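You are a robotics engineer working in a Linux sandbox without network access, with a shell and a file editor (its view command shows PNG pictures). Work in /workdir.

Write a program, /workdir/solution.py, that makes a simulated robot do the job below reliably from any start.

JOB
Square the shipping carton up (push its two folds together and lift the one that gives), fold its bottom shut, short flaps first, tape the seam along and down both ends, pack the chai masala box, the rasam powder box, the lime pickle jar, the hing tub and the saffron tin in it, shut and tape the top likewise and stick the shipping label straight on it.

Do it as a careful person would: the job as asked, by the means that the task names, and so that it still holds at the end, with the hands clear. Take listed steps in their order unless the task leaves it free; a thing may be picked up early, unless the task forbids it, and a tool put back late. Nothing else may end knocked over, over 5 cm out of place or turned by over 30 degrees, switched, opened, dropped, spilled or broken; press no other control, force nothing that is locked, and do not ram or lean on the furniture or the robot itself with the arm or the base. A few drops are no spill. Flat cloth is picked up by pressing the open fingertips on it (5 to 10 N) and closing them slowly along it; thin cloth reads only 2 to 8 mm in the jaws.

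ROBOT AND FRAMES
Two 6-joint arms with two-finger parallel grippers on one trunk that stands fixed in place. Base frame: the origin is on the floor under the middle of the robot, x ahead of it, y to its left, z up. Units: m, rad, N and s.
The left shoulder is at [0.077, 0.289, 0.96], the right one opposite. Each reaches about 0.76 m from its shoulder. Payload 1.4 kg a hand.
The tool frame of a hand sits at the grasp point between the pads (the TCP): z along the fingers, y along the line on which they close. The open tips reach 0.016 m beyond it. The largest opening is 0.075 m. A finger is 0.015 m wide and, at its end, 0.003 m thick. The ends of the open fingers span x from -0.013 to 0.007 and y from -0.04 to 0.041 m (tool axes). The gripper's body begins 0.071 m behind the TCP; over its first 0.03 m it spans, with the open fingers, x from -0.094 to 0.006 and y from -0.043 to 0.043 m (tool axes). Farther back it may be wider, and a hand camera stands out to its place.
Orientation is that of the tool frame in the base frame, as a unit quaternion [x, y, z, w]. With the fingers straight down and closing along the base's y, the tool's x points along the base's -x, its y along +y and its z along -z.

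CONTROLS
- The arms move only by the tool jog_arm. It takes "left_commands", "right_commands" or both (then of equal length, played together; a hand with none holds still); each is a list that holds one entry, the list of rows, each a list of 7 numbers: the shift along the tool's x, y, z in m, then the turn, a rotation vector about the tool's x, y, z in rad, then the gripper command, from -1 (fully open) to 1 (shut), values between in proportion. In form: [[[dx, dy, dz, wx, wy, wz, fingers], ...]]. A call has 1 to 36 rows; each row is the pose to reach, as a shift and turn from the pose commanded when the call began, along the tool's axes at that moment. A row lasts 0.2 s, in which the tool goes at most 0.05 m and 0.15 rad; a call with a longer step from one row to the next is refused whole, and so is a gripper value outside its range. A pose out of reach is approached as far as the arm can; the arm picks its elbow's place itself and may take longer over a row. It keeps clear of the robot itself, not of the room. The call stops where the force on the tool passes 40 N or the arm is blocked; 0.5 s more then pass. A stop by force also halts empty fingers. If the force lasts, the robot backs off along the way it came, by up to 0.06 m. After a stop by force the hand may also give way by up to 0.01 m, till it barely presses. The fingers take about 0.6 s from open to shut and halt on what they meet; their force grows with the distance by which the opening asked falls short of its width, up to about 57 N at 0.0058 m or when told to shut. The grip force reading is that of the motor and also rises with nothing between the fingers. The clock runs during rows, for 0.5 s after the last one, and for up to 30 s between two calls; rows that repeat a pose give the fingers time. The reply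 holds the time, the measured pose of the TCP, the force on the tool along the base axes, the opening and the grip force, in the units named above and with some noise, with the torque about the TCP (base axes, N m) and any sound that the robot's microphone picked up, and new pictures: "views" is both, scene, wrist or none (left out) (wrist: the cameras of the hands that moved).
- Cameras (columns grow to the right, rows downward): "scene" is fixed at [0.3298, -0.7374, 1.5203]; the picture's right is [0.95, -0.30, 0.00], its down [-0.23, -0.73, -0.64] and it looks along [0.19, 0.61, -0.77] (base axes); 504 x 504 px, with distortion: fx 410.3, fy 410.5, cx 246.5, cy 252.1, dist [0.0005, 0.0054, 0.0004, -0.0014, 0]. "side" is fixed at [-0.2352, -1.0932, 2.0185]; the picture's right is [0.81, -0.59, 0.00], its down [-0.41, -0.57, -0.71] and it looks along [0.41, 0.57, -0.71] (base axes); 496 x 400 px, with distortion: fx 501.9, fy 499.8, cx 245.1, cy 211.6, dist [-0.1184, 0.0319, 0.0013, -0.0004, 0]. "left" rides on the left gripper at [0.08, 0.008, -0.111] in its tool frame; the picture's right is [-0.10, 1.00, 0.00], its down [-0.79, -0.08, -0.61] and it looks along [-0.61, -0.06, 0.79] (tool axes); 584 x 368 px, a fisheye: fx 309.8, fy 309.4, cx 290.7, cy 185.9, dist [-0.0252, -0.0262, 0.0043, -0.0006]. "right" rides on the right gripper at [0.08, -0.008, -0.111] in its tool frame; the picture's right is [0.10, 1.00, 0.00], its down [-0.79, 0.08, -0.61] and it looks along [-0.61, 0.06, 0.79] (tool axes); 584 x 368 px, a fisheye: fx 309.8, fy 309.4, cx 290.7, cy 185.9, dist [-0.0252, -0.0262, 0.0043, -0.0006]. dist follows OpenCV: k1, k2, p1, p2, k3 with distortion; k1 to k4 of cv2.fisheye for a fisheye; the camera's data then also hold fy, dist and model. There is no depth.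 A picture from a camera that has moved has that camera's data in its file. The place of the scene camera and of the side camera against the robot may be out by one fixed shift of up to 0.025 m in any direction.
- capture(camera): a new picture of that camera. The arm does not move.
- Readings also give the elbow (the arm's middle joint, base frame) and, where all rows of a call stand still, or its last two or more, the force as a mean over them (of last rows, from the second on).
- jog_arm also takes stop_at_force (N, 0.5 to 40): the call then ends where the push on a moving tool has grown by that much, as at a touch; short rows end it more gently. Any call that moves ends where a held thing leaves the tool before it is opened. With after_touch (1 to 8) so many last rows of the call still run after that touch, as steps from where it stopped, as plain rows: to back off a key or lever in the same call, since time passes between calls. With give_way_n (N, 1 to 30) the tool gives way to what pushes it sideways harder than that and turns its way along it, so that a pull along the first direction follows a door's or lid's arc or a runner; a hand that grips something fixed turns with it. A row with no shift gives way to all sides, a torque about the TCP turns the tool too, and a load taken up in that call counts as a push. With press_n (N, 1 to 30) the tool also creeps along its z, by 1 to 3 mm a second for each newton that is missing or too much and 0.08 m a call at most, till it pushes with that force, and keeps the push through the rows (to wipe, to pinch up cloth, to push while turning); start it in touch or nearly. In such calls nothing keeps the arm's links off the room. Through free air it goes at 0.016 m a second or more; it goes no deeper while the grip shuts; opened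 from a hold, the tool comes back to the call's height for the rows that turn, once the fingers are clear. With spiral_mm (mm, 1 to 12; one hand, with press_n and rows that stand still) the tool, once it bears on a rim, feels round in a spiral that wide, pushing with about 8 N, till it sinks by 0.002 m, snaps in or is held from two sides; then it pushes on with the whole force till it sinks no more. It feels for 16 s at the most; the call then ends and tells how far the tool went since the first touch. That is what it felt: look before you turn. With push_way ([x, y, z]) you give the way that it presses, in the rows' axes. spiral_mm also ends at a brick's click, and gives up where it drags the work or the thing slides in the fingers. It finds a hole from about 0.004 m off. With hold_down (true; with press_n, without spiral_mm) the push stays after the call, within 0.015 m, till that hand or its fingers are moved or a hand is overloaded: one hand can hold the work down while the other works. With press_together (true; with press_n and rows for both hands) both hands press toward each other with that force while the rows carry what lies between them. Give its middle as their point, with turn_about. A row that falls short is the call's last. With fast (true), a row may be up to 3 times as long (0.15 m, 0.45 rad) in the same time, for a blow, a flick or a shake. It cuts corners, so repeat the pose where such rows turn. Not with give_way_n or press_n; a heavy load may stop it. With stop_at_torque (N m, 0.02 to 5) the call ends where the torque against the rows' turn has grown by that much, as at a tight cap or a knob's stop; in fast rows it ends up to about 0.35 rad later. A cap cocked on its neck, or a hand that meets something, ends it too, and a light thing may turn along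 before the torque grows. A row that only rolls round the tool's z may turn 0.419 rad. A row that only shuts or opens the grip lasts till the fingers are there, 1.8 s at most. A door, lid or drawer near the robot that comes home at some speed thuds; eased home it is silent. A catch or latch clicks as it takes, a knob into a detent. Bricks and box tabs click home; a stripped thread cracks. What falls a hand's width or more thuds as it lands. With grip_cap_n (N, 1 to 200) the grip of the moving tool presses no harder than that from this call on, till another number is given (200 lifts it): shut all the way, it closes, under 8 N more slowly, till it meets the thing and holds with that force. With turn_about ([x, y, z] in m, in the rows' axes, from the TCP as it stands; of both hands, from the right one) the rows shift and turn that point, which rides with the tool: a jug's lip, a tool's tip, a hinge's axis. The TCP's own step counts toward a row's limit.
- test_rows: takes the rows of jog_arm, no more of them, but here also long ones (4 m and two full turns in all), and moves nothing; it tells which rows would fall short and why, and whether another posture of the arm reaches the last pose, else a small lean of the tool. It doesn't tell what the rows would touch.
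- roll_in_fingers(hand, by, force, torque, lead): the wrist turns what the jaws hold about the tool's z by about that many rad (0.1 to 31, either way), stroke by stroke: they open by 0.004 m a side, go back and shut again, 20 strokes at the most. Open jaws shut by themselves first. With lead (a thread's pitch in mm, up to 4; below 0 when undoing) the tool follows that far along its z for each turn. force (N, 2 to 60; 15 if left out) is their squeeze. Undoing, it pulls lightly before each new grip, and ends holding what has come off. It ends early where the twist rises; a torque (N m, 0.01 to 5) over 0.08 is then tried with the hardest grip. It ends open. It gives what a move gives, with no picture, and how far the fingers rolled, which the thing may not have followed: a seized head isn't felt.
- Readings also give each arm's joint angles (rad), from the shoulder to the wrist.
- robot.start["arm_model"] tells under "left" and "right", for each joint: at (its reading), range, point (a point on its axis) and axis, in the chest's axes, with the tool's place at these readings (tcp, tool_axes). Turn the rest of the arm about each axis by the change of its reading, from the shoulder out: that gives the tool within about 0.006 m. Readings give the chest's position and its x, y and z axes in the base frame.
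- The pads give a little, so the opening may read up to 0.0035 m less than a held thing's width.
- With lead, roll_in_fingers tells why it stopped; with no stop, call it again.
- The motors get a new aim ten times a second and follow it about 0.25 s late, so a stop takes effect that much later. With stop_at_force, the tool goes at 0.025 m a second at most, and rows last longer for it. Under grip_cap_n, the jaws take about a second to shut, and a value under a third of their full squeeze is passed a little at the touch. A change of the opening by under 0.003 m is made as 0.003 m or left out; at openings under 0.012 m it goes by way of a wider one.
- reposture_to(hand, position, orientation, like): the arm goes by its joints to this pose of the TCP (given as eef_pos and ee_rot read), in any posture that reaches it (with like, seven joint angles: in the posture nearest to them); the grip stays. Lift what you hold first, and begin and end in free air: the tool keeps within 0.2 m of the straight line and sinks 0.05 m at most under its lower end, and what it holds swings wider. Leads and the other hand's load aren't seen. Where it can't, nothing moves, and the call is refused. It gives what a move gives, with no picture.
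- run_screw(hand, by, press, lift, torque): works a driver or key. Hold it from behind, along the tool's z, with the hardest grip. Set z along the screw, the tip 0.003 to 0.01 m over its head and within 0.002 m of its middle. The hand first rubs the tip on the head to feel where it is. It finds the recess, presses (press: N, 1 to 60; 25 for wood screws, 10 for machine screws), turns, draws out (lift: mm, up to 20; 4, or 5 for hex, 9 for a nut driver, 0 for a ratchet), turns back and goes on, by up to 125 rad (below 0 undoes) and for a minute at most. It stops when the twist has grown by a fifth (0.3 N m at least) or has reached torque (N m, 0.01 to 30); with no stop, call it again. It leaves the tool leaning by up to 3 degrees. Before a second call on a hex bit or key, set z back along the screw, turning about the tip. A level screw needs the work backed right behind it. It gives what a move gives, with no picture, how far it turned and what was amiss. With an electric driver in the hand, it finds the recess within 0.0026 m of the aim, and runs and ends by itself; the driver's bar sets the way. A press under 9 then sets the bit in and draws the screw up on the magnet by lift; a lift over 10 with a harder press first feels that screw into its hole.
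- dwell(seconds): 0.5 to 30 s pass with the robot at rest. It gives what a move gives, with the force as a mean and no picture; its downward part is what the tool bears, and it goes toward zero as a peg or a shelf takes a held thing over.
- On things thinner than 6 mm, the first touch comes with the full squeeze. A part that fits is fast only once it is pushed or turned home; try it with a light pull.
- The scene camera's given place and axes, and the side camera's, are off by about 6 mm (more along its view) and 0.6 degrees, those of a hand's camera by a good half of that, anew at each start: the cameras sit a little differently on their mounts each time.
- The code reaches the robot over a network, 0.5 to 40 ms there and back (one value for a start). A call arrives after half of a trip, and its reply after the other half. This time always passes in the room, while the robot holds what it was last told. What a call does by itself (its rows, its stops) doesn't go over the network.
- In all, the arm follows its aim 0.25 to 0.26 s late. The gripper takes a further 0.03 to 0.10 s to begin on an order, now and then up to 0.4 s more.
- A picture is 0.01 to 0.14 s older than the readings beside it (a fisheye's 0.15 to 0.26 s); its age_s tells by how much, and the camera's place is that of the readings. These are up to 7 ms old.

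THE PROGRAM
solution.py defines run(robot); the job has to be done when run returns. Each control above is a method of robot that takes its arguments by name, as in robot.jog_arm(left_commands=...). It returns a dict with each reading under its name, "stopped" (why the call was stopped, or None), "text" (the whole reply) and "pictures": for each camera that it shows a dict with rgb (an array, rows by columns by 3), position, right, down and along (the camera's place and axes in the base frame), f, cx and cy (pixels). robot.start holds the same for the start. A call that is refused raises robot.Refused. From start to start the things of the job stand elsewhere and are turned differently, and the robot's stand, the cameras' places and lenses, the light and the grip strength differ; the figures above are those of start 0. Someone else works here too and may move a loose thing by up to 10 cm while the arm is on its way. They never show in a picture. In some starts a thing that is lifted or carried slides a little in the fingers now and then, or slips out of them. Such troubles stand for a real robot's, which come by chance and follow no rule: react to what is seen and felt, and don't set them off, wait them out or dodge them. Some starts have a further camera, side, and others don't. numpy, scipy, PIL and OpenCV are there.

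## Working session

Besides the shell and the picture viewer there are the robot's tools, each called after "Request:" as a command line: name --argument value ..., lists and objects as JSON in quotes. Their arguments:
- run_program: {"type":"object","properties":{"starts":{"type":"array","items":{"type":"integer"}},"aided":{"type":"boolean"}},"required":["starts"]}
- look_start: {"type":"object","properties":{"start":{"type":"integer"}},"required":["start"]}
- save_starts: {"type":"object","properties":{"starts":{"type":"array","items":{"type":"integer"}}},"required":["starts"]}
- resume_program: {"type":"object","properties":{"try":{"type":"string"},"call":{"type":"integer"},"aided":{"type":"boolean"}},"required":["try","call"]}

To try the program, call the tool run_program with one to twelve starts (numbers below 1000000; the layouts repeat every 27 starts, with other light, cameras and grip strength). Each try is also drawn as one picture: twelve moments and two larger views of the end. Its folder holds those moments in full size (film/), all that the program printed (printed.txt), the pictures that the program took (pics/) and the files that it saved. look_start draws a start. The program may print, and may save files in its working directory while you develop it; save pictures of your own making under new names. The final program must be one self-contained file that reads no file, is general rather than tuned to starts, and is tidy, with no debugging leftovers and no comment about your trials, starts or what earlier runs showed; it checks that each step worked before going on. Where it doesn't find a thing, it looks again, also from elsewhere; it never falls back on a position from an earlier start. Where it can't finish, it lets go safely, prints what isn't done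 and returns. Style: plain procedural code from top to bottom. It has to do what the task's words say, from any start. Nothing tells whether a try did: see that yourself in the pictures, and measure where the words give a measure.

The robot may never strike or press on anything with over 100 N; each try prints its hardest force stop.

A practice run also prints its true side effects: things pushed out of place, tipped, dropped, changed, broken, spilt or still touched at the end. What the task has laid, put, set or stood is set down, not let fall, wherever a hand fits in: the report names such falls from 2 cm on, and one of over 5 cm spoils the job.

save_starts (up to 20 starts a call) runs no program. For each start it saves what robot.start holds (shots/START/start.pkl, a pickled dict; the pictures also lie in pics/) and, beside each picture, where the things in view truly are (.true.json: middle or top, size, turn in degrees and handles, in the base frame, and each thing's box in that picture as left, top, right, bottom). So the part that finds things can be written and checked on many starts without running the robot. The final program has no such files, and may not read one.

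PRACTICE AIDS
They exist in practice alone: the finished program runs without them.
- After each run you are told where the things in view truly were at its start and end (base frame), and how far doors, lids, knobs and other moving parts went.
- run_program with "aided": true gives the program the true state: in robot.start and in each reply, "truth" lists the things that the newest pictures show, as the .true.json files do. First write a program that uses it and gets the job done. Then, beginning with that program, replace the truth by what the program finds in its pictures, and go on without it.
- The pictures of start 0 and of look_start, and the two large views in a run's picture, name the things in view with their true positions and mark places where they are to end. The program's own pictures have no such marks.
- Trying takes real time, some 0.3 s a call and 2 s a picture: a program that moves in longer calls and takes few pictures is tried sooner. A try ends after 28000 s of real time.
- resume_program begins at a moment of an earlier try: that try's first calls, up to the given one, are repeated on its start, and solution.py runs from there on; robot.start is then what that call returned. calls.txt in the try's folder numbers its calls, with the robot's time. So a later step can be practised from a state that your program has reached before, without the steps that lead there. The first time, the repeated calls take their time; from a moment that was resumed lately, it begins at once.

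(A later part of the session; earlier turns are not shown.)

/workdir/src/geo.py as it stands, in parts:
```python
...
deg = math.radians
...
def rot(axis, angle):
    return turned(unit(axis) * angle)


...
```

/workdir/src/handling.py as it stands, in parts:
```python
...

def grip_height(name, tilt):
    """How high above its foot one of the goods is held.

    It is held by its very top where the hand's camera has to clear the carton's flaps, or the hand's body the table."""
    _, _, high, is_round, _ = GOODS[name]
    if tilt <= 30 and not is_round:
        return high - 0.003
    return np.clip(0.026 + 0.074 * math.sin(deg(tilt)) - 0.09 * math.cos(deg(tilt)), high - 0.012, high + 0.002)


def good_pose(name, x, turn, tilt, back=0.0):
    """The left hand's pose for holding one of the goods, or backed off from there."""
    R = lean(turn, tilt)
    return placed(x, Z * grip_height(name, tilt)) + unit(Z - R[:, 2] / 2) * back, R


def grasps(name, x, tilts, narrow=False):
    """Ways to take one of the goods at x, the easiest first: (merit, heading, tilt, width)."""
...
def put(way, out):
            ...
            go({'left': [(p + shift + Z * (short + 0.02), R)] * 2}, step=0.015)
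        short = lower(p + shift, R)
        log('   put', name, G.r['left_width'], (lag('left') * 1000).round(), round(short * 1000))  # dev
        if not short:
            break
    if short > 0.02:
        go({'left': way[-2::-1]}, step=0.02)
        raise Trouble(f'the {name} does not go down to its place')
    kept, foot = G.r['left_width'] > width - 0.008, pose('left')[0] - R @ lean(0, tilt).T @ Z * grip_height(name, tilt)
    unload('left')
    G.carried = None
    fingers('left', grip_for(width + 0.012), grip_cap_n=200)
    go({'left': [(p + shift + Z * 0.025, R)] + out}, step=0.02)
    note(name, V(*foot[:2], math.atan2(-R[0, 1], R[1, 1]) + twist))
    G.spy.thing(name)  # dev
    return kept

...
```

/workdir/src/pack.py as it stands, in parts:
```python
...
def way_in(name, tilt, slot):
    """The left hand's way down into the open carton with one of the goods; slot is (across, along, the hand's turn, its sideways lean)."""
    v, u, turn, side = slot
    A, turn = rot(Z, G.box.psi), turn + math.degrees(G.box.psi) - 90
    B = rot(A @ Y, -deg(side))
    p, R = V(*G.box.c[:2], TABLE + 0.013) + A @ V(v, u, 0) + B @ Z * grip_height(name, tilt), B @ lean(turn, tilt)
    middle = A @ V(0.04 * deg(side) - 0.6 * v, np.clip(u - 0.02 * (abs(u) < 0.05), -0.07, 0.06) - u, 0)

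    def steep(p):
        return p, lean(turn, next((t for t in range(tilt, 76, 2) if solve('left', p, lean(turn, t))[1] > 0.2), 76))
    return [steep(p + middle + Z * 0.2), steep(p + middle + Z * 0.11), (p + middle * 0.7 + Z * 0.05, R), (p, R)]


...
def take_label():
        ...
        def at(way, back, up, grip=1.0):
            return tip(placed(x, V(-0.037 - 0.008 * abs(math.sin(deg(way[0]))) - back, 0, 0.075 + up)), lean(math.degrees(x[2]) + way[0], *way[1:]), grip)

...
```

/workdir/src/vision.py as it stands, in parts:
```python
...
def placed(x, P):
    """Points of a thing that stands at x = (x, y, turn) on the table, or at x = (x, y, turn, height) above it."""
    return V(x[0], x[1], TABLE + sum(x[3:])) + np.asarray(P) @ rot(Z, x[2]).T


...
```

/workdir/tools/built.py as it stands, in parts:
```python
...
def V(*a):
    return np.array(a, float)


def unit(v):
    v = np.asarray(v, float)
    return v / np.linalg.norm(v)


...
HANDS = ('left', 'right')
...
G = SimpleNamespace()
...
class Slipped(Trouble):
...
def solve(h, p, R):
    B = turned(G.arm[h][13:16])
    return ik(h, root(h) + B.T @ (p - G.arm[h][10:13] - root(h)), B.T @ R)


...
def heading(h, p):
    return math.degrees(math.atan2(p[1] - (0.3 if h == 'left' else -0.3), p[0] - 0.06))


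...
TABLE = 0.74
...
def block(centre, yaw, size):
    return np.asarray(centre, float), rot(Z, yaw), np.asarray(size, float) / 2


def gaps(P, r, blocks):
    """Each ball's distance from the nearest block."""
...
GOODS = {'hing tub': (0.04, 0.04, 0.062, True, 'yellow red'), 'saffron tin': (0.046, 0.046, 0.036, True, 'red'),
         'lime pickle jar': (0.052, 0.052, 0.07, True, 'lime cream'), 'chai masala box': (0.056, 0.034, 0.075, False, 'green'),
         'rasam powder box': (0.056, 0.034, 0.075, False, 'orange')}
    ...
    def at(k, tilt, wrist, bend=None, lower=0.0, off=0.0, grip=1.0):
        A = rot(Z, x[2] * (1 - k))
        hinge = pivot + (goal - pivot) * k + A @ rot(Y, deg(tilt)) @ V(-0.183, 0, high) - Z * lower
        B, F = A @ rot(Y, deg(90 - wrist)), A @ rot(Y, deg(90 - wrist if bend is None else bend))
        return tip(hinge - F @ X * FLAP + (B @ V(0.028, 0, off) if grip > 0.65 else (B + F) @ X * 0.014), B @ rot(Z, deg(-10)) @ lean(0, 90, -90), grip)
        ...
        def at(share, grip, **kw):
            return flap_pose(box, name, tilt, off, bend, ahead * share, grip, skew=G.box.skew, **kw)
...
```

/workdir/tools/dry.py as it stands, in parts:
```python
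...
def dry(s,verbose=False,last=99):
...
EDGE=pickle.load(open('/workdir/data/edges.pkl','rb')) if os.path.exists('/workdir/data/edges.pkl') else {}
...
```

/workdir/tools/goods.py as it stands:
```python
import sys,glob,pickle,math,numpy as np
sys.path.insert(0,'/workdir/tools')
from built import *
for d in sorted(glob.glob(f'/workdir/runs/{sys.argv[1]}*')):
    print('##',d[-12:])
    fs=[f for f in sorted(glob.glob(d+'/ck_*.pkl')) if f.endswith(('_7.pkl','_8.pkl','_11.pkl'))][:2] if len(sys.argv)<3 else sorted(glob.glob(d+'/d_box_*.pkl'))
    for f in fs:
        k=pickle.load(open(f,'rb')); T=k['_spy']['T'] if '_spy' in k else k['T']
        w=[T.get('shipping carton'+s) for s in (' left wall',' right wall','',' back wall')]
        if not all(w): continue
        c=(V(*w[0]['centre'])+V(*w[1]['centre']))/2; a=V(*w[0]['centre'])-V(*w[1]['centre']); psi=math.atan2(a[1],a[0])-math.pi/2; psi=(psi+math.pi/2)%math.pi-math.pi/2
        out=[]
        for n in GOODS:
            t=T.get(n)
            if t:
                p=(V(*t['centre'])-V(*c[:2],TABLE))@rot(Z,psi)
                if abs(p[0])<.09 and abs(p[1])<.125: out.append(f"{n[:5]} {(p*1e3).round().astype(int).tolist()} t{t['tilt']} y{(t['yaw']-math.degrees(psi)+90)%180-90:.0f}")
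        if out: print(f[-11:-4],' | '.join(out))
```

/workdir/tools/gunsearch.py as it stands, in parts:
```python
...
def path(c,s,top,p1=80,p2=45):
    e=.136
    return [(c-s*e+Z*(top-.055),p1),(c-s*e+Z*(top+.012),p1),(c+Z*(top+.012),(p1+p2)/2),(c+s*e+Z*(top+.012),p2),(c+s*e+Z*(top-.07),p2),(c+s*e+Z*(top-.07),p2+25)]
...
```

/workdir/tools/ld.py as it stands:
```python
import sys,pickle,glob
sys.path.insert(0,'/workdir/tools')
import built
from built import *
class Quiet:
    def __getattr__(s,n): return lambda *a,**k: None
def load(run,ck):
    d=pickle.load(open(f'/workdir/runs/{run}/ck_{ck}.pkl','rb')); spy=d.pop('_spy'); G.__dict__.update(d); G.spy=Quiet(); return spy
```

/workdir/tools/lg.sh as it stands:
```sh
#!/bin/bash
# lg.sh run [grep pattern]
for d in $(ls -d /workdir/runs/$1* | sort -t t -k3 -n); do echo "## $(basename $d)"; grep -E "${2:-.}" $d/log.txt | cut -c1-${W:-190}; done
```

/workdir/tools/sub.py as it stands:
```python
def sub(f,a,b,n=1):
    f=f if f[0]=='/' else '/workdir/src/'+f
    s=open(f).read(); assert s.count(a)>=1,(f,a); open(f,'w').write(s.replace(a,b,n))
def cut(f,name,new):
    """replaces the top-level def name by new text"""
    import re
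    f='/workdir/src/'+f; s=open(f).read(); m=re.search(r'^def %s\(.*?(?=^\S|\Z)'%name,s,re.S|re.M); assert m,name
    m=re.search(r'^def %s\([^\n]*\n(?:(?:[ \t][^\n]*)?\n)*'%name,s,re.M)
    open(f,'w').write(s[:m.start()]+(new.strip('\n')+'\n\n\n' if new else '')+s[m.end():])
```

```bash
cd /workdir; cat src/geo.py | sed -n 45,108p; cat > /tmp/t.py <<'E'
import sys,glob; sys.path.insert(0,'/workdir/tools')
from ld import *
load('119_start33',1); G.say=print; n='lime pickle jar'; x=G.at[n]
for h in HANDS:
  for tilt in (58,62,66,70,73,76):
    for short in (0,.008):
      t=heading(h,x); p,R=good_pose(n,x,t,tilt); q,m=solve(h,p-rot(Z,deg(t))@X*short,R); print(h,tilt,short,q.round(2),round(m,2))
for d in sorted(glob.glob('/workdir/runs/1[01][0349]_*/ck_1.pkl'))[-10:]:
    a=pickle.load(open(d,'rb'))['arm']; print(d[14:26],(a['left'][10:13]*1e3).round(),(a['right'][10:13]*1e3).round())
E
python3 /tmp/t.py
```

```text
    s = 1.0 if hand == 'right' else -1.0
    w = p + R @ V(-0.044, 0, -0.1663) - V(0.06, -0.3 * s, 0.96)
    a = math.atan2(w[1], w[0])
    L = rot(Z, -a) @ R
    yaw = math.asin(max(-1, min(1, L[1, 2])))
    pitch = math.atan2(-L[2, 2], L[0, 2])
    if pitch < -math.pi / 2:
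        pitch += 2 * math.pi
    M = (rot(Y, pitch) @ rot(Z, yaw)).T @ L
    roll = math.atan2(M[2, 1], M[1, 1])
    r = math.hypot(w[0], w[1]) - 0.02 - 0.074 * math.cos(pitch)
    h = w[2] + 0.074 * math.sin(pitch)
    l1, l2, d = 0.264, 0.25224, math.hypot(r, h)
    c = (d * d - l1 * l1 - l2 * l2) / (2 * l1 * l2)
    e = math.acos(max(-1, min(1, c)))
    q2 = math.atan2(r, h) - math.atan2(l2 * math.sin(e), l1 + l2 * math.cos(e))
    q3 = e + 0.24017
    q4 = pitch - q2 - (q3 - math.pi / 2)
    q = V(s * a, q2, q3, q4, math.pi / 2 - s * yaw, s * roll)
    margin = min((q - LIM[:, 0]).min(), (LIM[:, 1] - q).min(), e if c < 1 else (l1 + l2 - d) * 10)
    return q, margin


def fk(hand, q, jac=False):
    s = 1.0 if hand == 'right' else -1.0
    p, R = V(0.06, -0.3 * s, 0.96), np.eye(3)
    pts, axes = [], []
    for off, ax, a in ((V(0, 0, 0), s * Z, q[0]), (V(0.02, 0, 0), Y, q[1]), (V(0, 0, 0.264), Y, q[2] - math.pi / 2),
                       (V(0.245, 0, 0.06), Y, q[3]), (V(0.074, 0, 0), -s * Z, q[4] - math.pi / 2), (V(0, 0, 0), s * X, q[5])):
        p = p + R @ off
        pts.append(p)
        axes.append(R @ ax)
        R = R @ rot(ax, a)
    p, R = p + R @ V(0.1663, 0, -0.044), R @ np.column_stack([-Z, Y, X])
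    if jac:
        return p, R, np.hstack([np.cross(axes, p - np.array(pts)), axes]).T, pts
    return p, R




def cam_of(pic):
    """Camera record: place, axes (columns right, down, along) and lens."""
    A = np.column_stack([pic['right'], pic['down'], pic['along']]).astype(float)
    u, _, vt = np.linalg.svd(A)
    return dict(p=np.array(pic['position'], float), R=u @ vt, f=V(pic['f'], pic.get('fy', pic['f'])), c=V(pic['cx'], pic['cy']),
                k=np.array(pic.get('dist', [0] * 5), float), fish=pic.get('model') == 'fisheye', rgb=pic.get('rgb'))


def project(cam, P):
    Q = (np.asarray(P, float) - cam['p']) @ cam['R']
    k = cam['k']
    if cam['fish']:
        r = np.hypot(Q[..., 0], Q[..., 1]) + 1e-12
        t = np.arctan2(r, Q[..., 2])
        u = np.minimum(t, 1.45) ** 2
        xy = Q[..., :2] * (t * (1 + u * (k[0] + u * (k[1] + u * (k[2] + u * k[3])))) / r)[..., None]
    else:
        w = np.maximum(Q[..., 2], 1e-3)
        x, y = Q[..., 0] / w, Q[..., 1] / w
        u = np.minimum(x * x + y * y, 1.5)
        g = 1 + u * (k[0] + u * (k[1] + u * k[4]))
        xy = np.stack([x * g + 2 * k[2] * x * y + k[3] * (u + 2 * x * x), y * g + k[2] * (u + 2 * y * y) + 2 * k[3] * x * y], -1)
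    return xy * cam['f'] + cam['c']
left 58 0 [ 0.44  1.56  0.24  0.33  1.57 -0.  ] -0.28
left 58 0.008 [ 0.44  1.56  0.24  0.33  1.57 -0.  ] -0.2
left 62 0 [ 0.44  1.59  0.24  0.24  1.57 -0.  ] -0.17
left 62 0.008 [ 0.44  1.59  0.24  0.24  1.57 -0.  ] -0.09
left 66 0 [ 0.44  1.61  0.24  0.14  1.57 -0.  ] -0.07
left 66 0.008 [ 0.44  1.57  0.34  0.09  1.57 -0.  ] 0.1
left 70 0 [ 0.44  1.56  0.39 -0.02  1.57 -0.  ] 0.15
left 70 0.008 [ 0.44  1.44  0.62 -0.14  1.57 -0.  ] 0.38
left 73 0 [ 0.44  1.48  0.57 -0.18  1.56 -0.  ] 0.33
left 73 0.008 [ 0.44  1.41  0.73 -0.26  1.56 -0.  ] 0.49
left 76 0 [ 0.44  1.45  0.67 -0.3   1.56 -0.  ] 0.43
left 76 0.008 [ 0.44  1.39  0.8  -0.37  1.56 -0.  ] 0.56
right 58 0 [0.42 1.41 0.57 0.16 1.58 0.01] 0.32
right 58 0.008 [0.42 1.34 0.72 0.08 1.58 0.01] 0.48
right 62 0 [ 0.42  1.34  0.77 -0.04  1.58  0.01] 0.53
right 62 0.008 [ 0.42  1.29  0.87 -0.1   1.58  0.01] 0.63
right 66 0 [ 0.42  1.31  0.89 -0.21  1.58  0.01] 0.65
right 66 0.008 [ 0.42  1.26  0.98 -0.25  1.58  0.01] 0.74
right 70 0 [ 0.42  1.28  0.99 -0.34  1.58  0.01] 0.75
right 70 0.008 [ 0.42  1.24  1.07 -0.39  1.58  0.01] 0.82
right 73 0 [ 0.42  1.26  1.05 -0.44  1.58  0.01] 0.8
right 73 0.008 [ 0.42  1.22  1.13 -0.48  1.58  0.01] 0.83
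right 76 0 [ 0.42  1.26  1.1  -0.54  1.58  0.01] 0.8
right 76 0.008 [ 0.42  1.23  1.17 -0.57  1.58  0.01] 0.83
103_start23/ [ 9. -5. -0.] [ 0. -0. -3.]
103_start7/c [-12.   1.  -3.] [-6.  1.  1.]
104_start39/ [ 0. -3.  0.] [ 5.  1. -7.]
104_start43/ [-8. -2. -2.] [ 7.  3. -1.]
104_start51/ [-0. -1. -2.] [ 0.  4. -2.]
104_start64/ [ 3. -1. -2.] [12.  6. -1.]
119_start28/ [-8.  5. -6.] [ 9. 10. -1.]
119_start32/ [-4. -4. -1.] [14. -0. -2.]
119_start33/ [-12.   2.  -4.] [ 9. -4.  0.]
119_start40/ [-11.   4.   3.] [ 6.  4. -3.]
```

```bash
cd /workdir; python3 - <<'E'
import sys; sys.path.insert(0,'tools')
from sub import *
cut('handling.py','grip_height','''def grip_point(name, tilt):
    """Where one of the goods is held, from its foot: ahead of the hand, aside and up.

    It is held by its very top where the hand's camera has to clear the carton's flaps, or the hand's body the table."""
    _, _, high, is_round, _ = GOODS[name]
    if tilt <= 30 and not is_round:
        return Z * (high - 0.003)
    up = np.clip(0.026 + 0.074 * math.sin(deg(tilt)) - 0.09 * math.cos(deg(tilt)), high - 0.012, high + 0.002)
    return V(np.interp(tilt, (54, 70), (0, -0.006)), 0, up)
''')
sub('handling.py',"return placed(x, Z * grip_height(name, tilt)) + unit(","return V(*x[:2], TABLE) + rot(Z, deg(turn)) @ grip_point(name, tilt) + unit(")
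sub('handling.py',"@ Z * grip_height(name, tilt)","@ grip_point(name, tilt)")
sub('pack.py',"B @ Z * grip_height(name, tilt)","B @ grip_point(name, tilt)")
E
grep -n "grip_height" src/*.py; grep -n -A4 "def placed" src/vision.py; python3 tools/build.py; cat > /tmp/t.py <<'E'
import sys,glob; sys.path.insert(0,'/workdir/tools')
from ld import *
load('119_start33',1); G.say=print; n='lime pickle jar'; x=G.at[n]
print(np.round(grasps(n,x,(20, 10, 30, 0, 40, 50, 54, 58, 62, 66, 70, 73, 76)),3))
load('119_start33',6)
print(np.round(grasps(n,x,(20, 10, 30, 0, 40, 50, 54, 58, 62, 66, 70, 73, 76)),3))
E
python3 /tmp/t.py; grep "ckpt" runs/119_start33/log.txt; python3 tools/build.py "last=-1,exp=exp,src='119_start33',ck=1" <(echo "
def exp():
    park('lime pickle jar'); log('   at',G.at['lime pickle jar'], grasps('lime pickle jar',G.at['lime pickle jar'],MIDDLE,True)[:1]); [snap(n) for n in G.watchers]
")
```

```text
34:def placed(x, P):
35-    """Points of a thing that stands at x = (x, y, turn) on the table, or at x = (x, y, turn, height) above it."""
36-    return V(x[0], x[1], TABLE + sum(x[3:])) + np.asarray(P) @ rot(Z, x[2]).T
37-
38-
[[  0.004 -30.     70.      0.052]
 [  0.002 -30.     73.      0.052]
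 [  0.002 -45.     73.      0.052]]
[[  0.004 -30.     70.      0.052]
 [  0.003 -15.     70.      0.052]
 [  0.002 -30.     73.      0.052]
 [  0.002 -45.     73.      0.052]
 [  0.    -15.     73.      0.052]]
[65 102s] == ckpt 1 call 65 20:44:38 cpu 11
[101 164s] == ckpt 2 call 101 20:45:32 cpu 13
[113 189s] == ckpt 3 call 113 20:45:56 cpu 14
[172 307s] == ckpt 4 call 172 20:48:21 cpu 16
[257 457s] == ckpt 5 call 257 20:52:12 cpu 20
[282 518s] == ckpt 6 call 282 20:53:18 cpu 21
```

```bash
cd /workdir; python3 tools/build.py "last=10"; cat > tools/rand.py <<'E'
"""Dry runs on made-up layouts: the carton, table and feeder of one layout with the goods placed at random."""
import dry as D, sys, copy
from dry import *
base=D.truth
def made(seed):
    rng=np.random.default_rng(seed); s=int(rng.integers(27)); T=copy.deepcopy(base(s)); edge=D.EDGE[s]
    b,l=T['shipping carton back wall'],T['shipping carton left wall']; u=unit((V(*l['centre'])-V(*b['centre']))*V(1,1,0)); c=V(*b['centre'])+u*.085
    lab=T['shipping label']; lab['centre']=[lab['centre'][0]+rng.normal(0,.01),lab['centre'][1]+rng.normal(0,.01),.815]; x=V(*lab['centre'][:2],deg(lab['yaw']+90))
    blocks=[block((*c[:2],TABLE),math.atan2(u[1],u[0])-math.pi/2,(.272,.41,.2)),block(placed(x,V(.013,0,0)),x[2],(.146,.118,.2))]; pts=[]
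    pool=[V(*base(k)[n]['centre'][:2]) for k in range(27) for n in GOODS]
    for n in GOODS:
        while True:
            p=pool[rng.integers(len(pool))]+rng.normal(0,.015,2)
            if gaps(V(*p,TABLE)[None],0,blocks)[0]>.055 and all(np.linalg.norm(p-q)>.085 for q in pts) and edge[0]+.04<p[0]<edge[3]-.03 and p[1]<edge[1]-.04: break
        pts.append(p); T[n]=dict(centre=[*p,.77],yaw=rng.uniform(-180,180))
    return s,T
for seed in map(int,sys.argv[1:]):
    s,T=made(seed); D.truth=lambda _:T; print('seed',seed,end=' '); D.dry(s,'V' in os.environ,int(os.environ.get('LAST',6))); D.truth=base; sys.stdout.flush()
E
cd tools; (nice -n 19 python3 rand.py $(seq 1 120) > /tmp/rand.txt 2>&1 &); sleep 45; cut -c1-200 /tmp/rand.txt | grep -v "clear\|gun way"
```

```text
seed 1 12 [ 0.47 -0.22] [ 0.428 -0.115] 493s | 0:grip_gun/r handle-13, 4:grip_gun/r handle-13 | eased 3:fold_short/r=5
Traceback (most recent call last):
  File "/workdir/tools/rand.py", line 18, in <module>
    s,T=made(seed); D.truth=lambda _:T; print('seed',seed,end=' '); D.dry(s,'V' in os.environ,int(os.environ.get('LAST',6))); D.truth=base; sys.stdout.flush()
        ~~~~^^^^^^
  File "/workdir/tools/rand.py", line 6, in made
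    rng=np.random.default_rng(seed); s=int(rng.integers(27)); T=copy.deepcopy(base(s)); edge=D.EDGE[s]
                                                                                             ~~~~~~^^^
KeyError: 22
```

Request:
run_program --starts '[33,47,52,36]' --aided true

```text
start 33: the program ran to its end; ended at 1072 s after 651 calls; force stops 0; side effects: order label is still touched; picture: runs/120_start33/film.png
truly, at the start (base frame, m): shipping carton middle [0.472, -0.136, 0.742], turned -71.0 degrees; chai masala box middle [0.544, 0.252, 0.777], turned 15.0 degrees; shipping carton inside top [0.429, -0.15, 0.828], turned -71.0 degrees; rasam powder box middle [0.422, 0.086, 0.777], turned 5.0 degrees; lime pickle jar middle [0.718, -0.009, 0.775], turned 120.0 degrees; hing tub middle [0.395, 0.214, 0.771], turned -23.0 degrees; saffron tin middle [0.638, 0.263, 0.758], turned 54.0 degrees; shipping label middle [0.678, 0.136, 0.815], turned -88.0 degrees; shipping carton left bottom flap middle [0.375, -0.132, 0.749], turned to 0.0 degrees (shut 90.0, open 0.0); shipping carton front bottom flap middle [0.383, -0.166, 0.742], turned to 0.0 degrees (shut 90.0, open 0.0); shipping carton left wall middle [0.461, -0.103, 0.749], turned to 2.0 degrees (shut 90.0, open 0.0); shipping carton back bottom flap middle [0.437, -0.327, 0.752], turned to 0.0 degrees (shut 90.0, open 0.0); shipping carton left top flap middle [0.546, -0.074, 0.749], turned to 0.0 degrees (shut 90.0, open 0.0); shipping carton right bottom flap middle [0.452, -0.359, 0.745], turned to -0.0 degrees (shut 90.0, open 0.0); shipping carton back wall middle [0.526, -0.297, 0.752], turned to 178.0 degrees (shut 90.0, open 0.0); shipping carton front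 top flap middle [0.561, -0.106, 0.742], turned to 0.0 degrees (shut 90.0, open 0.0)
truly, at the end (base frame, m): shipping label middle [0.585, 0.137, 0.893], turned -88.0 degrees; label feeder middle [0.704, 0.137, 0.777], turned -88.0 degrees; shipping carton front top flap middle [0.465, -0.082, 0.843], turned to 90.2 degrees (shut 90.0, open 0.0); shipping carton left top flap middle [0.381, -0.054, 0.839], turned to 89.9 degrees (shut 90.0, open 0.0); shipping carton left wall middle [0.351, -0.023, 0.792], turned to 89.1 degrees (shut 90.0, open 0.0); shipping carton back top flap middle [0.402, -0.143, 0.843], turned to 90.1 degrees (shut 90.0, open 0.0); shipping carton back wall middle [0.37, -0.172, 0.792], turned to 90.9 degrees (shut 90.0, open 0.0); shipping carton right top flap middle [0.486, -0.171, 0.839], turned to 89.9 degrees (shut 90.0, open 0.0); shipping carton right wall middle [0.516, -0.203, 0.792], turned to 89.1 degrees (shut 90.0, open 0.0); red tape gun middle [0.434, -0.6, 0.769], turned 31.0 degrees
truly, parts that move: shipping carton left bottom flap turns from 90 (shut) to 0 (open) degrees: 0 at the start, 0 to 96.2 on the way, 89.7 at the end; shipping carton front bottom flap turns from 90 (shut) to 0 (open) degrees: 0 at the start, -1.5 to 90.3 on the way, 90 at the end; shipping carton left wall turns from 90 (shut) to 0 (open) degrees: 2 at the start, 2 to 102.9 on the way, 89.1 at the end; shipping carton back bottom flap turns from 90 (shut) to 0 (open) degrees: 0 at the start, -25.8 to 90.3 on the way, 90 at the end; shipping carton left top flap turns from 90 (shut) to 0 (open) degrees: 0 at the start, -2 to 95.9 on the way, 89.9 at the end; shipping carton right bottom flap turns from 90 (shut) to 0 (open) degrees: -0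 at the start, -0.5 to 98.8 on the way, 89.7 at the end; shipping carton back wall turns from 90 (shut) to 0 (open) degrees: 178 at the start, 45 to 178 on the way, 90.9 at the end; shipping carton front top flap turns from 90 (shut) to 0 (open) degrees: 0 at the start, -2 to 90.3 on the way, 90.2 at the end

start 47: the program ran to its end; ended at 1210 s after 729 calls; force stops 0; side effects: none; picture: runs/120_start47/film.png
truly, at the start (base frame, m): chai masala box middle [0.292, 0.207, 0.777], turned -78.0 degrees; shipping carton inside top [0.412, -0.156, 0.828], turned -81.0 degrees; rasam powder box middle [0.422, 0.067, 0.777], turned 136.0 degrees; lime pickle jar middle [0.458, 0.16, 0.775], turned 108.0 degrees; hing tub middle [0.304, 0.11, 0.771], turned -107.0 degrees; saffron tin middle [0.661, 0.017, 0.758], turned 164.0 degrees; shipping label middle [0.572, 0.15, 0.815], turned -79.0 degrees; shipping carton left bottom flap middle [0.362, -0.128, 0.749], turned to 0.0 degrees (shut 90.0, open 0.0); shipping carton front bottom flap middle [0.364, -0.163, 0.742], turned to 0.0 degrees (shut 90.0, open 0.0); shipping carton left wall middle [0.451, -0.114, 0.749], turned to 2.0 degrees (shut 90.0, open 0.0); shipping carton back bottom flap middle [0.391, -0.331, 0.752], turned to 0.0 degrees (shut 90.0, open 0.0); shipping carton left top flap middle [0.54, -0.1, 0.749], turned to 0.0 degrees (shut 90.0, open 0.0); shipping carton front top flap middle [0.549, -0.134, 0.742], turned to 0.0 degrees (shut 90.0, open 0.0); shipping carton back wall middle [0.483, -0.316, 0.752], turned to 178.0 degrees (shut 90.0, open 0.0); shipping carton right bottom flap middle [0.4, -0.365, 0.745], turned to -0.0 degrees (shut 90.0, open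 0.0); shipping carton right wall middle [0.489, -0.351, 0.745], turned to 2.0 degrees (shut 90.0, open 0.0)
truly, at the end (base frame, m): shipping carton middle [0.481, -0.07, 0.792], turned -50.0 degrees; shipping label middle [0.444, -0.097, 0.845], turned -142.0 degrees; shipping carton left top flap middle [0.362, -0.065, 0.839], turned to 89.7 degrees (shut 90.0, open 0.0); shipping carton back top flap middle [0.379, -0.152, 0.843], turned to 89.8 degrees (shut 90.0, open 0.0); shipping carton back wall middle [0.346, -0.18, 0.792], turned to 89.0 degrees (shut 90.0, open 0.0); shipping carton left wall middle [0.335, -0.032, 0.792], turned to 91.0 degrees (shut 90.0, open 0.0); shipping carton right top flap middle [0.464, -0.184, 0.839], turned to 89.7 degrees (shut 90.0, open 0.0); shipping carton front top flap middle [0.448, -0.098, 0.843], turned to 90.0 degrees (shut 90.0, open 0.0); shipping carton back bottom flap middle [0.379, -0.152, 0.742], turned to 90.0 degrees (shut 90.0, open 0.0); shipping carton right wall middle [0.492, -0.218, 0.792], turned to 91.0 degrees (shut 90.0, open 0.0); label feeder middle [0.597, 0.155, 0.777], turned -79.0 degrees; red tape gun middle [0.475, -0.571, 0.769], turned 13.0 degrees
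truly, parts that move: shipping carton left bottom flap turns from 90 (shut) to 0 (open) degrees: 0 at the start, 0 to 94.4 on the way, 89.7 at the end; shipping carton front bottom flap turns from 90 (shut) to 0 (open) degrees: 0 at the start, -1.4 to 90.3 on the way, 90 at the end; shipping carton left wall turns from 90 (shut) to 0 (open) degrees: 2 at the start, 2 to 101.2 on the way, 91 at the end; shipping carton back bottom flap turns from 90 (shut) to 0 (open) degrees: 0 at the start, -25.1 to 90.3 on the way, 90 at the end; shipping carton left top flap turns from 90 (shut) to 0 (open) degrees: 0 at the start, -0.1 to 93.4 on the way, 89.7 at the end; shipping carton front top flap turns from 90 (shut) to 0 (open) degrees: 0 at the start, -0.5 to 90.3 on the way, 90 at the end; shipping carton back wall turns from 90 (shut) to 0 (open) degrees: 178 at the start, 45 to 178 on the way, 89 at the end; shipping carton right bottom flap turns from 90 (shut) to 0 (open) degrees: -0 at the start, -0.3 to 99.5 on the way, 89.7 at the end

start 52: the program ran to its end; ended at 1107 s after 667 calls; force stops 0; side effects: none; picture: runs/120_start52/film.png
truly, at the start (base frame, m): chai masala box middle [0.456, 0.048, 0.777], turned -129.0 degrees; shipping carton inside top [0.462, -0.186, 0.828], turned -79.0 degrees; rasam powder box middle [0.399, 0.166, 0.777], turned 175.0 degrees; lime pickle jar middle [0.508, 0.193, 0.775], turned 173.0 degrees; hing tub middle [0.537, 0.023, 0.771], turned 26.0 degrees; saffron tin middle [0.444, 0.282, 0.758], turned -33.0 degrees; shipping label middle [0.702, -0.019, 0.815], turned -71.0 degrees; shipping carton left bottom flap middle [0.411, -0.16, 0.749], turned to 0.0 degrees (shut 90.0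, open 0.0); shipping carton front bottom flap middle [0.414, -0.195, 0.742], turned to 0.0 degrees (shut 90.0, open 0.0); shipping carton left wall middle [0.499, -0.143, 0.749], turned to 2.0 degrees (shut 90.0, open 0.0); shipping carton back bottom flap middle [0.446, -0.362, 0.752], turned to 0.0 degrees (shut 90.0, open 0.0); shipping carton right bottom flap middle [0.457, -0.396, 0.745], turned to -0.0 degrees (shut 90.0, open 0.0); shipping carton left top flap middle [0.588, -0.126, 0.749], turned to 0.0 degrees (shut 90.0, open 0.0); shipping carton back wall middle [0.538, -0.344, 0.752], turned to 178.0 degrees (shut 90.0, open 0.0); shipping carton front top flap middle [0.598, -0.16, 0.742], turned to 0.0 degrees (shut 90.0, open 0.0); shipping carton right wall middle [0.545, -0.379, 0.745], turned to 2.0 degrees (shut 90.0, open 0.0)
truly, at the end (base frame, m): shipping carton middle [0.48, -0.073, 0.792], turned -46.0 degrees; shipping label middle [0.447, -0.107, 0.845], turned -135.0 degrees; shipping carton back top flap middle [0.387, -0.165, 0.843], turned to 90.0 degrees (shut 90.0, open 0.0); shipping carton left top flap middle [0.364, -0.078, 0.839], turned to 89.9 degrees (shut 90.0, open 0.0); shipping carton back wall middle [0.356, -0.195, 0.792], turned to 90.4 degrees (shut 90.0, open 0.0); shipping carton left wall middle [0.333, -0.047, 0.792], turned to 89.6 degrees (shut 90.0, open 0.0); shipping carton right top flap middle [0.473, -0.191, 0.839], turned to 89.9 degrees (shut 90.0, open 0.0); shipping carton front top flap middle [0.449, -0.103, 0.843], turned to 90.1 degrees (shut 90.0, open 0.0); shipping carton back bottom flap middle [0.387, -0.165, 0.742], turned to 90.0 degrees (shut 90.0, open 0.0); shipping carton right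 wall middle [0.503, -0.222, 0.792], turned to 89.6 degrees (shut 90.0, open 0.0)
truly, parts that move: shipping carton left bottom flap turns from 90 (shut) to 0 (open) degrees: 0 at the start, 0 to 96.3 on the way, 89.7 at the end; shipping carton front bottom flap turns from 90 (shut) to 0 (open) degrees: 0 at the start, -1.5 to 90.3 on the way, 90 at the end; shipping carton left wall turns from 90 (shut) to 0 (open) degrees: 2 at the start, 2 to 102.8 on the way, 89.6 at the end; shipping carton back bottom flap turns from 90 (shut) to 0 (open) degrees: 0 at the start, -25.1 to 90.3 on the way, 90 at the end; shipping carton right bottom flap turns from 90 (shut) to 0 (open) degrees: -0 at the start, -0.4 to 98.3 on the way, 89.7 at the end; shipping carton left top flap turns from 90 (shut) to 0 (open) degrees: 0 at the start, -0.5 to 94 on the way, 89.9 at the end; shipping carton back wall turns from 90 (shut) to 0 (open) degrees: 178 at the start, 45 to 178 on the way, 90.4 at the end; shipping carton front top flap turns from 90 (shut) to 0 (open) degrees: 0 at the start, -1.7 to 90.3 on the way, 90.1 at the end

start 36: the program ran to its end; ended at 1089 s after 662 calls; force stops 1, the hardest at 40 N; side effects: none; picture: runs/120_start36/film.png
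truly, at the start (base frame, m): shipping carton middle [0.444, -0.203, 0.742], turned -81.0 degrees; chai masala box middle [0.415, 0.176, 0.777], turned -118.0 degrees; shipping carton inside top [0.4, -0.21, 0.828], turned -81.0 degrees; rasam powder box middle [0.482, 0.268, 0.777], turned 103.0 degrees; lime pickle jar middle [0.45, 0.008, 0.775], turned -152.0 degrees; hing tub middle [0.437, 0.089, 0.771], turned -23.0 degrees; saffron tin middle [0.366, 0.254, 0.758], turned 80.0 degrees; shipping label middle [0.623, 0.09, 0.815], turned -62.0 degrees; shipping carton left bottom flap middle [0.35, -0.182, 0.749], turned to 0.0 degrees (shut 90.0, open 0.0); shipping carton front bottom flap middle [0.351, -0.217, 0.742], turned to 0.0 degrees (shut 90.0, open 0.0); shipping carton left wall middle [0.439, -0.168, 0.749], turned to 2.0 degrees (shut 90.0, open 0.0); shipping carton back bottom flap middle [0.377, -0.385, 0.752], turned to 0.0 degrees (shut 90.0, open 0.0); shipping carton left top flap middle [0.528, -0.155, 0.749], turned to 0.0 degrees (shut 90.0, open 0.0); shipping carton front top flap middle [0.537, -0.189, 0.742], turned to 0.0 degrees (shut 90.0, open 0.0); shipping carton back wall middle [0.47, -0.371, 0.752], turned to 178.0 degrees (shut 90.0, open 0.0); shipping carton right bottom flap middle [0.386, -0.419, 0.745], turned to -0.0 degrees (shut 90.0, open 0.0)
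truly, at the end (base frame, m): shipping carton middle [0.473, -0.07, 0.792], turned -46.0 degrees; shipping label middle [0.441, -0.105, 0.845], turned -137.0 degrees; shipping carton back top flap middle [0.379, -0.16, 0.843], turned to 90.0 degrees (shut 90.0, open 0.0); shipping carton left top flap middle [0.355, -0.074, 0.839], turned to 89.9 degrees (shut 90.0, open 0.0); shipping carton back wall middle [0.348, -0.19, 0.792], turned to 89.8 degrees (shut 90.0, open 0.0); shipping carton left wall middle [0.325, -0.043, 0.792], turned to 90.2 degrees (shut 90.0, open 0.0); shipping carton right top flap middle [0.465, -0.186, 0.839], turned to 89.9 degrees (shut 90.0, open 0.0); shipping carton front top flap middle [0.442, -0.1, 0.843], turned to 90.1 degrees (shut 90.0, open 0.0); shipping carton back bottom flap middle [0.379, -0.16, 0.742], turned to 90.0 degrees (shut 90.0, open 0.0); shipping carton right wall middle [0.495, -0.218, 0.792], turned to 90.2 degrees (shut 90.0, open 0.0); red tape gun middle [0.482, -0.556, 0.769], turned 0.0 degrees
truly, parts that move: shipping carton left bottom flap turns from 90 (shut) to 0 (open) degrees: 0 at the start, 0 to 93.7 on the way, 89.7 at the end; shipping carton front bottom flap turns from 90 (shut) to 0 (open) degrees: 0 at the start, -1.5 to 90.3 on the way, 90 at the end; shipping carton left wall turns from 90 (shut) to 0 (open) degrees: 2 at the start, 2 to 99.6 on the way, 90.2 at the end; shipping carton back bottom flap turns from 90 (shut) to 0 (open) degrees: 0 at the start, -26.2 to 90.3 on the way, 90 at the end; shipping carton left top flap turns from 90 (shut) to 0 (open) degrees: 0 at the start, 0 to 96.1 on the way, 89.9 at the end; shipping carton front top flap turns from 90 (shut) to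 0 (open) degrees: 0 at the start, -0.2 to 90.3 on the way, 90.1 at the end; shipping carton back wall turns from 90 (shut) to 0 (open) degrees: 178 at the start, 45 to 178 on the way, 89.8 at the end; shipping carton right bottom flap turns from 90 (shut) to 0 (open) degrees: -0 at the start, -0.5 to 97.4 on the way, 89.7 at the end
```

```bash
cd /workdir; for s in 33 47 52 36; do echo "### $s"; W=170 tools/lg.sh 120_start$s 'TROUBLE|CRASH|stopped|thud|refused|route|laid|gone|label (seen|vuz)|eased' | grep -v "row 6\|^##" ; python3 tools/goods.py 120_start$s | tail -1; done; sed -n '/== 9/,$p' runs/120_start33/log.txt | cut -c1-170; grep -A22 "found lime" runs/120_start33/log.txt | sed -n '/^\[5[0-9] \|^\[6[0-9] \|^\[7[0-9] /p' | cut -c1-150
```

```text
### 33
[312 520s]    laid True ++++    ++++++++++++++++++++++++++++++- +  ++++++++++++++++++++++
[618 1023s]    laid True +++     +++++++++++++++++++++++++++++++    ++++++++++++++++++++++
[651 1072s] CRASH Traceback (most recent call last):
33/ck_8 hing  [-29, -81, 38] t0 y81 | saffr [21, -96, 25] t0 y-19 | lime  [1, -26, 41] t6 y87 | chai  [37, 84, 45] t0 y-89 | rasam [-28, 89, 45] t0 y-89
### 47
[158 233s]    >> stopped in row 2 (left hand): the arm was blocked (hand on something outside); the commanded pose is now the measured one [-0.8, 1.3, -0.8] [-2.2, -1.1, 
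[214 345s]    !! eased right 9 [ 0.464 -0.292  1.004]
[325 550s]    laid True        +++++++++++++++++++++++++++++++-    ++++++++++++++++++++++
[334 571s]    >> heard: snap, thud | stopped in row 24 (right hand): the held thing left the tool; the commanded pose is now the measured one [0.2, -1.4, 0.2] [-1.4, -0.3
[655 1092s]    laid True +++++++++++++++++++++++++++++++++++++++ +++++++++++++++++++++++++
[710 1183s]    label seen [42.  0.] -1.5 0.9947 0.7893
[710 1183s]      label vuz [41.  2. 53.] turn -2 tilt 0
47/ck_7 hing  [-29, -88, 38] t0 y-20 | saffr [27, -96, 25] t0 y82 | lime  [-8, -22, 41] t6 y56 | chai  [30, 79, 45] t0 y-90 | rasam [-24, 83, 45] t0 y89
### 52
[295 492s]    laid True ++     +++++++++++++++++++++++++++++++-    ++++++++++++++++++++++
[381 646s]    gone lime pickle jar
[591 986s]    laid True +      ++++++++++++++++++++++++++++++++    ++++++++++++++++++++++
[648 1078s]    label seen [40. -2.] 1.1 0.9874 0.7791
[648 1078s]      label vuz [40. -0. 53.] turn 1 tilt 0
52/ck_7 hing  [-26, -82, 38] t0 y-34 | saffr [24, -82, 25] t0 y61 | lime  [-4, -25, 41] t6 y-60 | chai  [-27, 86, 45] t0 y-89 | rasam [35, 81, 45] t0 y84
### 36
[39 72s]    >> stopped in row 9 (right hand): the held thing left the tool; the commanded pose is now the measured one [0.2, 0.3, 0.3] [-0.1, 0.7, 0.7]
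[190 299s]    !! eased right 10 [ 0.462 -0.289  1.005]
[302 500s]    laid True ++     +++++++++++++++++++++++++++++++-    ++++++++++++++++++++++
[586 974s]    laid True ++      +++++++++++++++++++++++++++++++    ++++++++++++++++++++++
[614 1019s]    >> stopped in row 1 (left hand): the force on the tool passed its limit at 40 N (the readings are from after the stop); the commanded [0.5, -0.5, 2.0] [-0.
[644 1064s]    label seen [40. -5.] -1.3 0.9823 0.756
[644 1064s]      label vuz [40. -3. 53.] turn -1 tilt 0
36/ck_7 hing  [-28, -87, 38] t0 y-54 | saffr [30, -89, 25] t0 y45 | lime  [-3, -25, 41] t6 y19 | chai  [28, 82, 45] t0 y84 | rasam [-27, 80, 45] t0 y-84
[625 1038s] == 9 sticking the label on
[631 1048s]    box [ 0.431 -0.121] 42 0.99/0.97 err [-3.  0.] 0 | 
[639 1057s]    found label [0.6818 0.1227 0.0045] 0.76 0.67
[643 1064s]    found label [0.6663 0.1209 0.0516] 0.84 0.76
[646 1068s]    pinch label (0, 78, -90) 0.0004 51.3
[651 1072s] CRASH Traceback (most recent call last):
  File "solution.py", line 2637, in devrun
    log('==',i,name); spy.watch=i in watch; spy.pics=i in pics; step(); ckpt(i+1)
                                                                ~~~~^^
  File "solution.py", line 2436, in stick_label
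    box = see_box('right')
  File "solution.py", line 1187, in see_box
    G.spy.box(cams, best, free)  # dev
    ~~~~~~~~~^^^^^^^^^^^^^^^^^^
  File "solution.py", line 2601, in box
    n=best[0]; c,psi=s.true_box() if s.T else (None,None)
                     ~~~~~~~~~~^^
  File "solution.py", line 2599, in true_box
    return c,(wrap(s.to(t['centre'],t['yaw'])[1]+90,180) if t else None)
                                    ~^^^^^^^
KeyError: 'yaw'

[53 87s]    gripped rasam powder box 0.0332 0.034
[62 98s]    put rasam powder box 0.0332 [1. 1. 3.] 0
[64 100s]      err rasam powder box [2. 2.] -1 tilt 0
[70 106s]    found lime pickle jar [ 0.7183 -0.0234  0.     -0.0045] 0.96 0.64
[70 106s]      err lime pickle jar [-2. -4.]  tilt 0
[75 113s]    gripped lime pickle jar 0.0512 0.052
```

```bash
cd /workdir; sed -i "s/if t else None)\$/if t and 'yaw' in t else None)/" src/harness.py; grep -n "'yaw' in t" src/harness.py | cut -c1-120; sed -n '/== 9/,/== 10/p' runs/120_start36/log.txt | cut -c1-260; sed -n '605,622p' runs/120_start36/calls.txt | cut -c1-200; grep -B8 -A6 "was blocked" runs/120_start47/log.txt | cut -c1-200; grep -B3 -A32 "snap, thud" runs/120_start47/log.txt | grep -v hunt | cut -c1-150
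```

```text
54:        return c,(wrap(s.to(t['centre'],t['yaw'])[1]+90,180) if t and 'yaw' in t else None)
[592 988s] == 9 sticking the label on
[598 998s]    box [ 0.404 -0.128] 43 1.00/0.97 err [-3.  1.] -1 | 
[606 1007s]    found label [0.6211 0.0881 0.4935] 0.8 0.66
[611 1014s]    found label [0.6234 0.0875 0.4836] 0.81 0.53
[614 1019s]    >> stopped in row 1 (left hand): the force on the tool passed its limit at 40 N (the readings are from after the stop); the commanded [0.5, -0.5, 2.0] [-0.3, -0.1, -0.2]
[616 1020s]    pinch label (-45, 62, -90) 0.0003 57.1
[621 1025s]    box [ 0.404 -0.128] 43 1.00/0.96 err [-4.  1.] -1 | 
[644 1064s]    box [ 0.405 -0.129] 44 0.88/0.96 err [-2.  1.] 0 | 
[644 1064s]    label seen [40. -5.] -1.3 0.9823 0.756
[644 1064s]      label vuz [40. -3. 53.] turn -1 tilt 0
[644 1064s] == ckpt 10 call 644 21:36:22 cpu 41
[644 1064s] == 10 putting the tape gun back
605 1007.1 s capture
606 1007.1 s capture
607 1013.6 s jog_arm
608 1014.5 s jog_arm
609 1014.6 s capture
610 1014.6 s capture
611 1014.6 s capture
612 1016.7 s jog_arm
613 1017.8 s jog_arm
614 1018.6 s jog_arm
615 1019.4 s reposture_to
616 1020.5 s jog_arm
617 1022.0 s jog_arm
618 1024.7 s jog_arm
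619 1024.7 s capture
620 1024.8 s capture
621 1024.8 s capture
622 1028.3 s jog_arm
[131 194s]    in the way ['hing tub']
[137 200s]    found hing tub [0.3014 0.1049 0.     0.0001] 0.99 0.79
[137 200s]      err hing tub [ 2. -2.]  tilt 0
[142 207s]    gripped hing tub 0.039 0.04
[149 217s]    put hing tub 0.039 [-1. -0.  3.] 0
[151 219s]      err hing tub [3. 1.]  tilt 0
[156 230s]    short of [-16. -34.  -0.] [ 23. -35.   0.]
[157 232s]    short of [ -4. -28.  -0.] [ 20. -28.   0.]
[158 233s]    >> stopped in row 2 (left hand): the arm was blocked (hand on something outside); the commanded pose is now the measured one [-0.8, 1.3, -0.8] [-2.2, -1.1, 4.7]
[158 233s]    short of [ -2. -32.  -0.] [ 21. -32.   0.]
[167 244s]    flat [ 0.46 -0.22] -3 0.98/1.00 err [-2. -0.] 0
[174 259s]    crack 29 0.4 -0.002 0.042
[175 263s]    60 0.356
[176 265s]    94 [-5.  1.  2.] [-0.  1.  2.]
[177 267s]    99 [-4.  4.  2.] [-3. -3.  5.]
[327 556s]    >> heard: rip
[328 560s]    short of [-1. -1.  1.] [ 4. -2. -1.]
[333 564s]    box [ 0.439 -0.132] -2 1.00/0.97 err [-2.  5.] -1 | 
[334 571s]    >> heard: snap, thud | stopped in row 24 (right hand): the held thing left the tool; the commanded pose is now the measured one [0.2, -1
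[342 578s]    box [ 0.44  -0.133] -3 0.99/0.98 err [-1.  4.] -2 | 
[347 585s]    found gun [ 0.509 -0.575  1.359  0.003  0.052  0.069] 0.95 0.73
[347 585s]    found gun [ 0.511 -0.574  1.374] 0.95 0.73
[347 585s]    gun way 0.025 [-0.5  -0.22 -0.84] [ 0.   -0.97  0.26]
[352 594s]    found gun [ 0.514 -0.578  1.378] 0.91 0.65
[352 594s]      err gun [-0. -3.] 1 tilt 0
[356 599s]    gripped gun 0.0219 59.7
[357 601s]    lifted gun 0.0219
[357 601s]    to [ 0.45 -0.56  1.22  0.    0.    0.  ] 0.025
[363 609s]      err gun [-2. -4.] 1 tilt 0
[363 609s]    gun way 0.012 [ 0.09  0.   -1.  ] [0. 1. 0.]
[367 616s]    found gun [ 0.449 -0.557  1.224] 0.99 0.75
[367 616s]      err gun [-3. -1.] 1 tilt 0
[371 621s]    gripped gun 0.0219 60.3
[372 623s]    lifted gun 0.0219
[372 623s]    to [ 0.43 -0.61  0.52] 0.023
[379 632s]      err gun [-2. -1.] 0 tilt 0
[383 638s]    found gun [ 0.432 -0.608  0.509] 0.98 0.78
[383 638s]      err gun [-1.  0.] -1 tilt 0
[387 643s]    gripped gun 0.0219 59.6
[388 645s]    lifted gun 0.0219
[395 653s]      err gun [-2. -4.] -7 tilt 0
[395 653s] == ckpt 5 call 395 21:25:57 cpu 25
[395 653s] == 5 turning it over
[401 663s]    box [ 0.44  -0.133] -2 0.99/0.97 err [-2.  4.] -1 | 
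[406 677s]    clamp [  1. 122.   3.] [  -6. -124.   -1.]
[414 698s]    box [ 0.426 -0.119] 7 left=1 right=2 1.00/0.96 err [-2. -2.] 0 | 
```

```bash
cd /workdir; sed -i 's/-0.037 - 0.008 \* abs/-0.037 - 0.012 * abs/' src/pack.py; python3 tools/build.py "last=10"; cd tools; python3 -c "
import pickle; print(sorted(pickle.load(open('/workdir/data/edges.pkl','rb'))))"; sed -i 's/s=int(rng.integers(27)); T=/s=int(rng.choice(sorted(D.EDGE))); T=/' rand.py; (nice -n 19 python3 rand.py $(seq 1 150) > /tmp/rand.txt 2>&1 &); sleep 30; cut -c1-200 /tmp/rand.txt | grep -v "clear\|gun way"
```

```text
[0, 1, 2, 3, 4, 6, 7, 8, 9, 10, 11, 12]
seed 1 6 [ 0.47 -0.22] [ 0.447 -0.115] 482s | 0:grip_gun/r handle-13, 4:grip_gun/r handle-13 | eased 0:room_for/l=4 3:fold_short/r=5
seed 2 11 [ 0.47 -0.32] [ 0.412 -0.115] 484s | 0:grip_gun/r handle-14, 4:grip_gun/r handle-13, 4:roll_top/r mast0 | eased 3:fold_short/r=4
```

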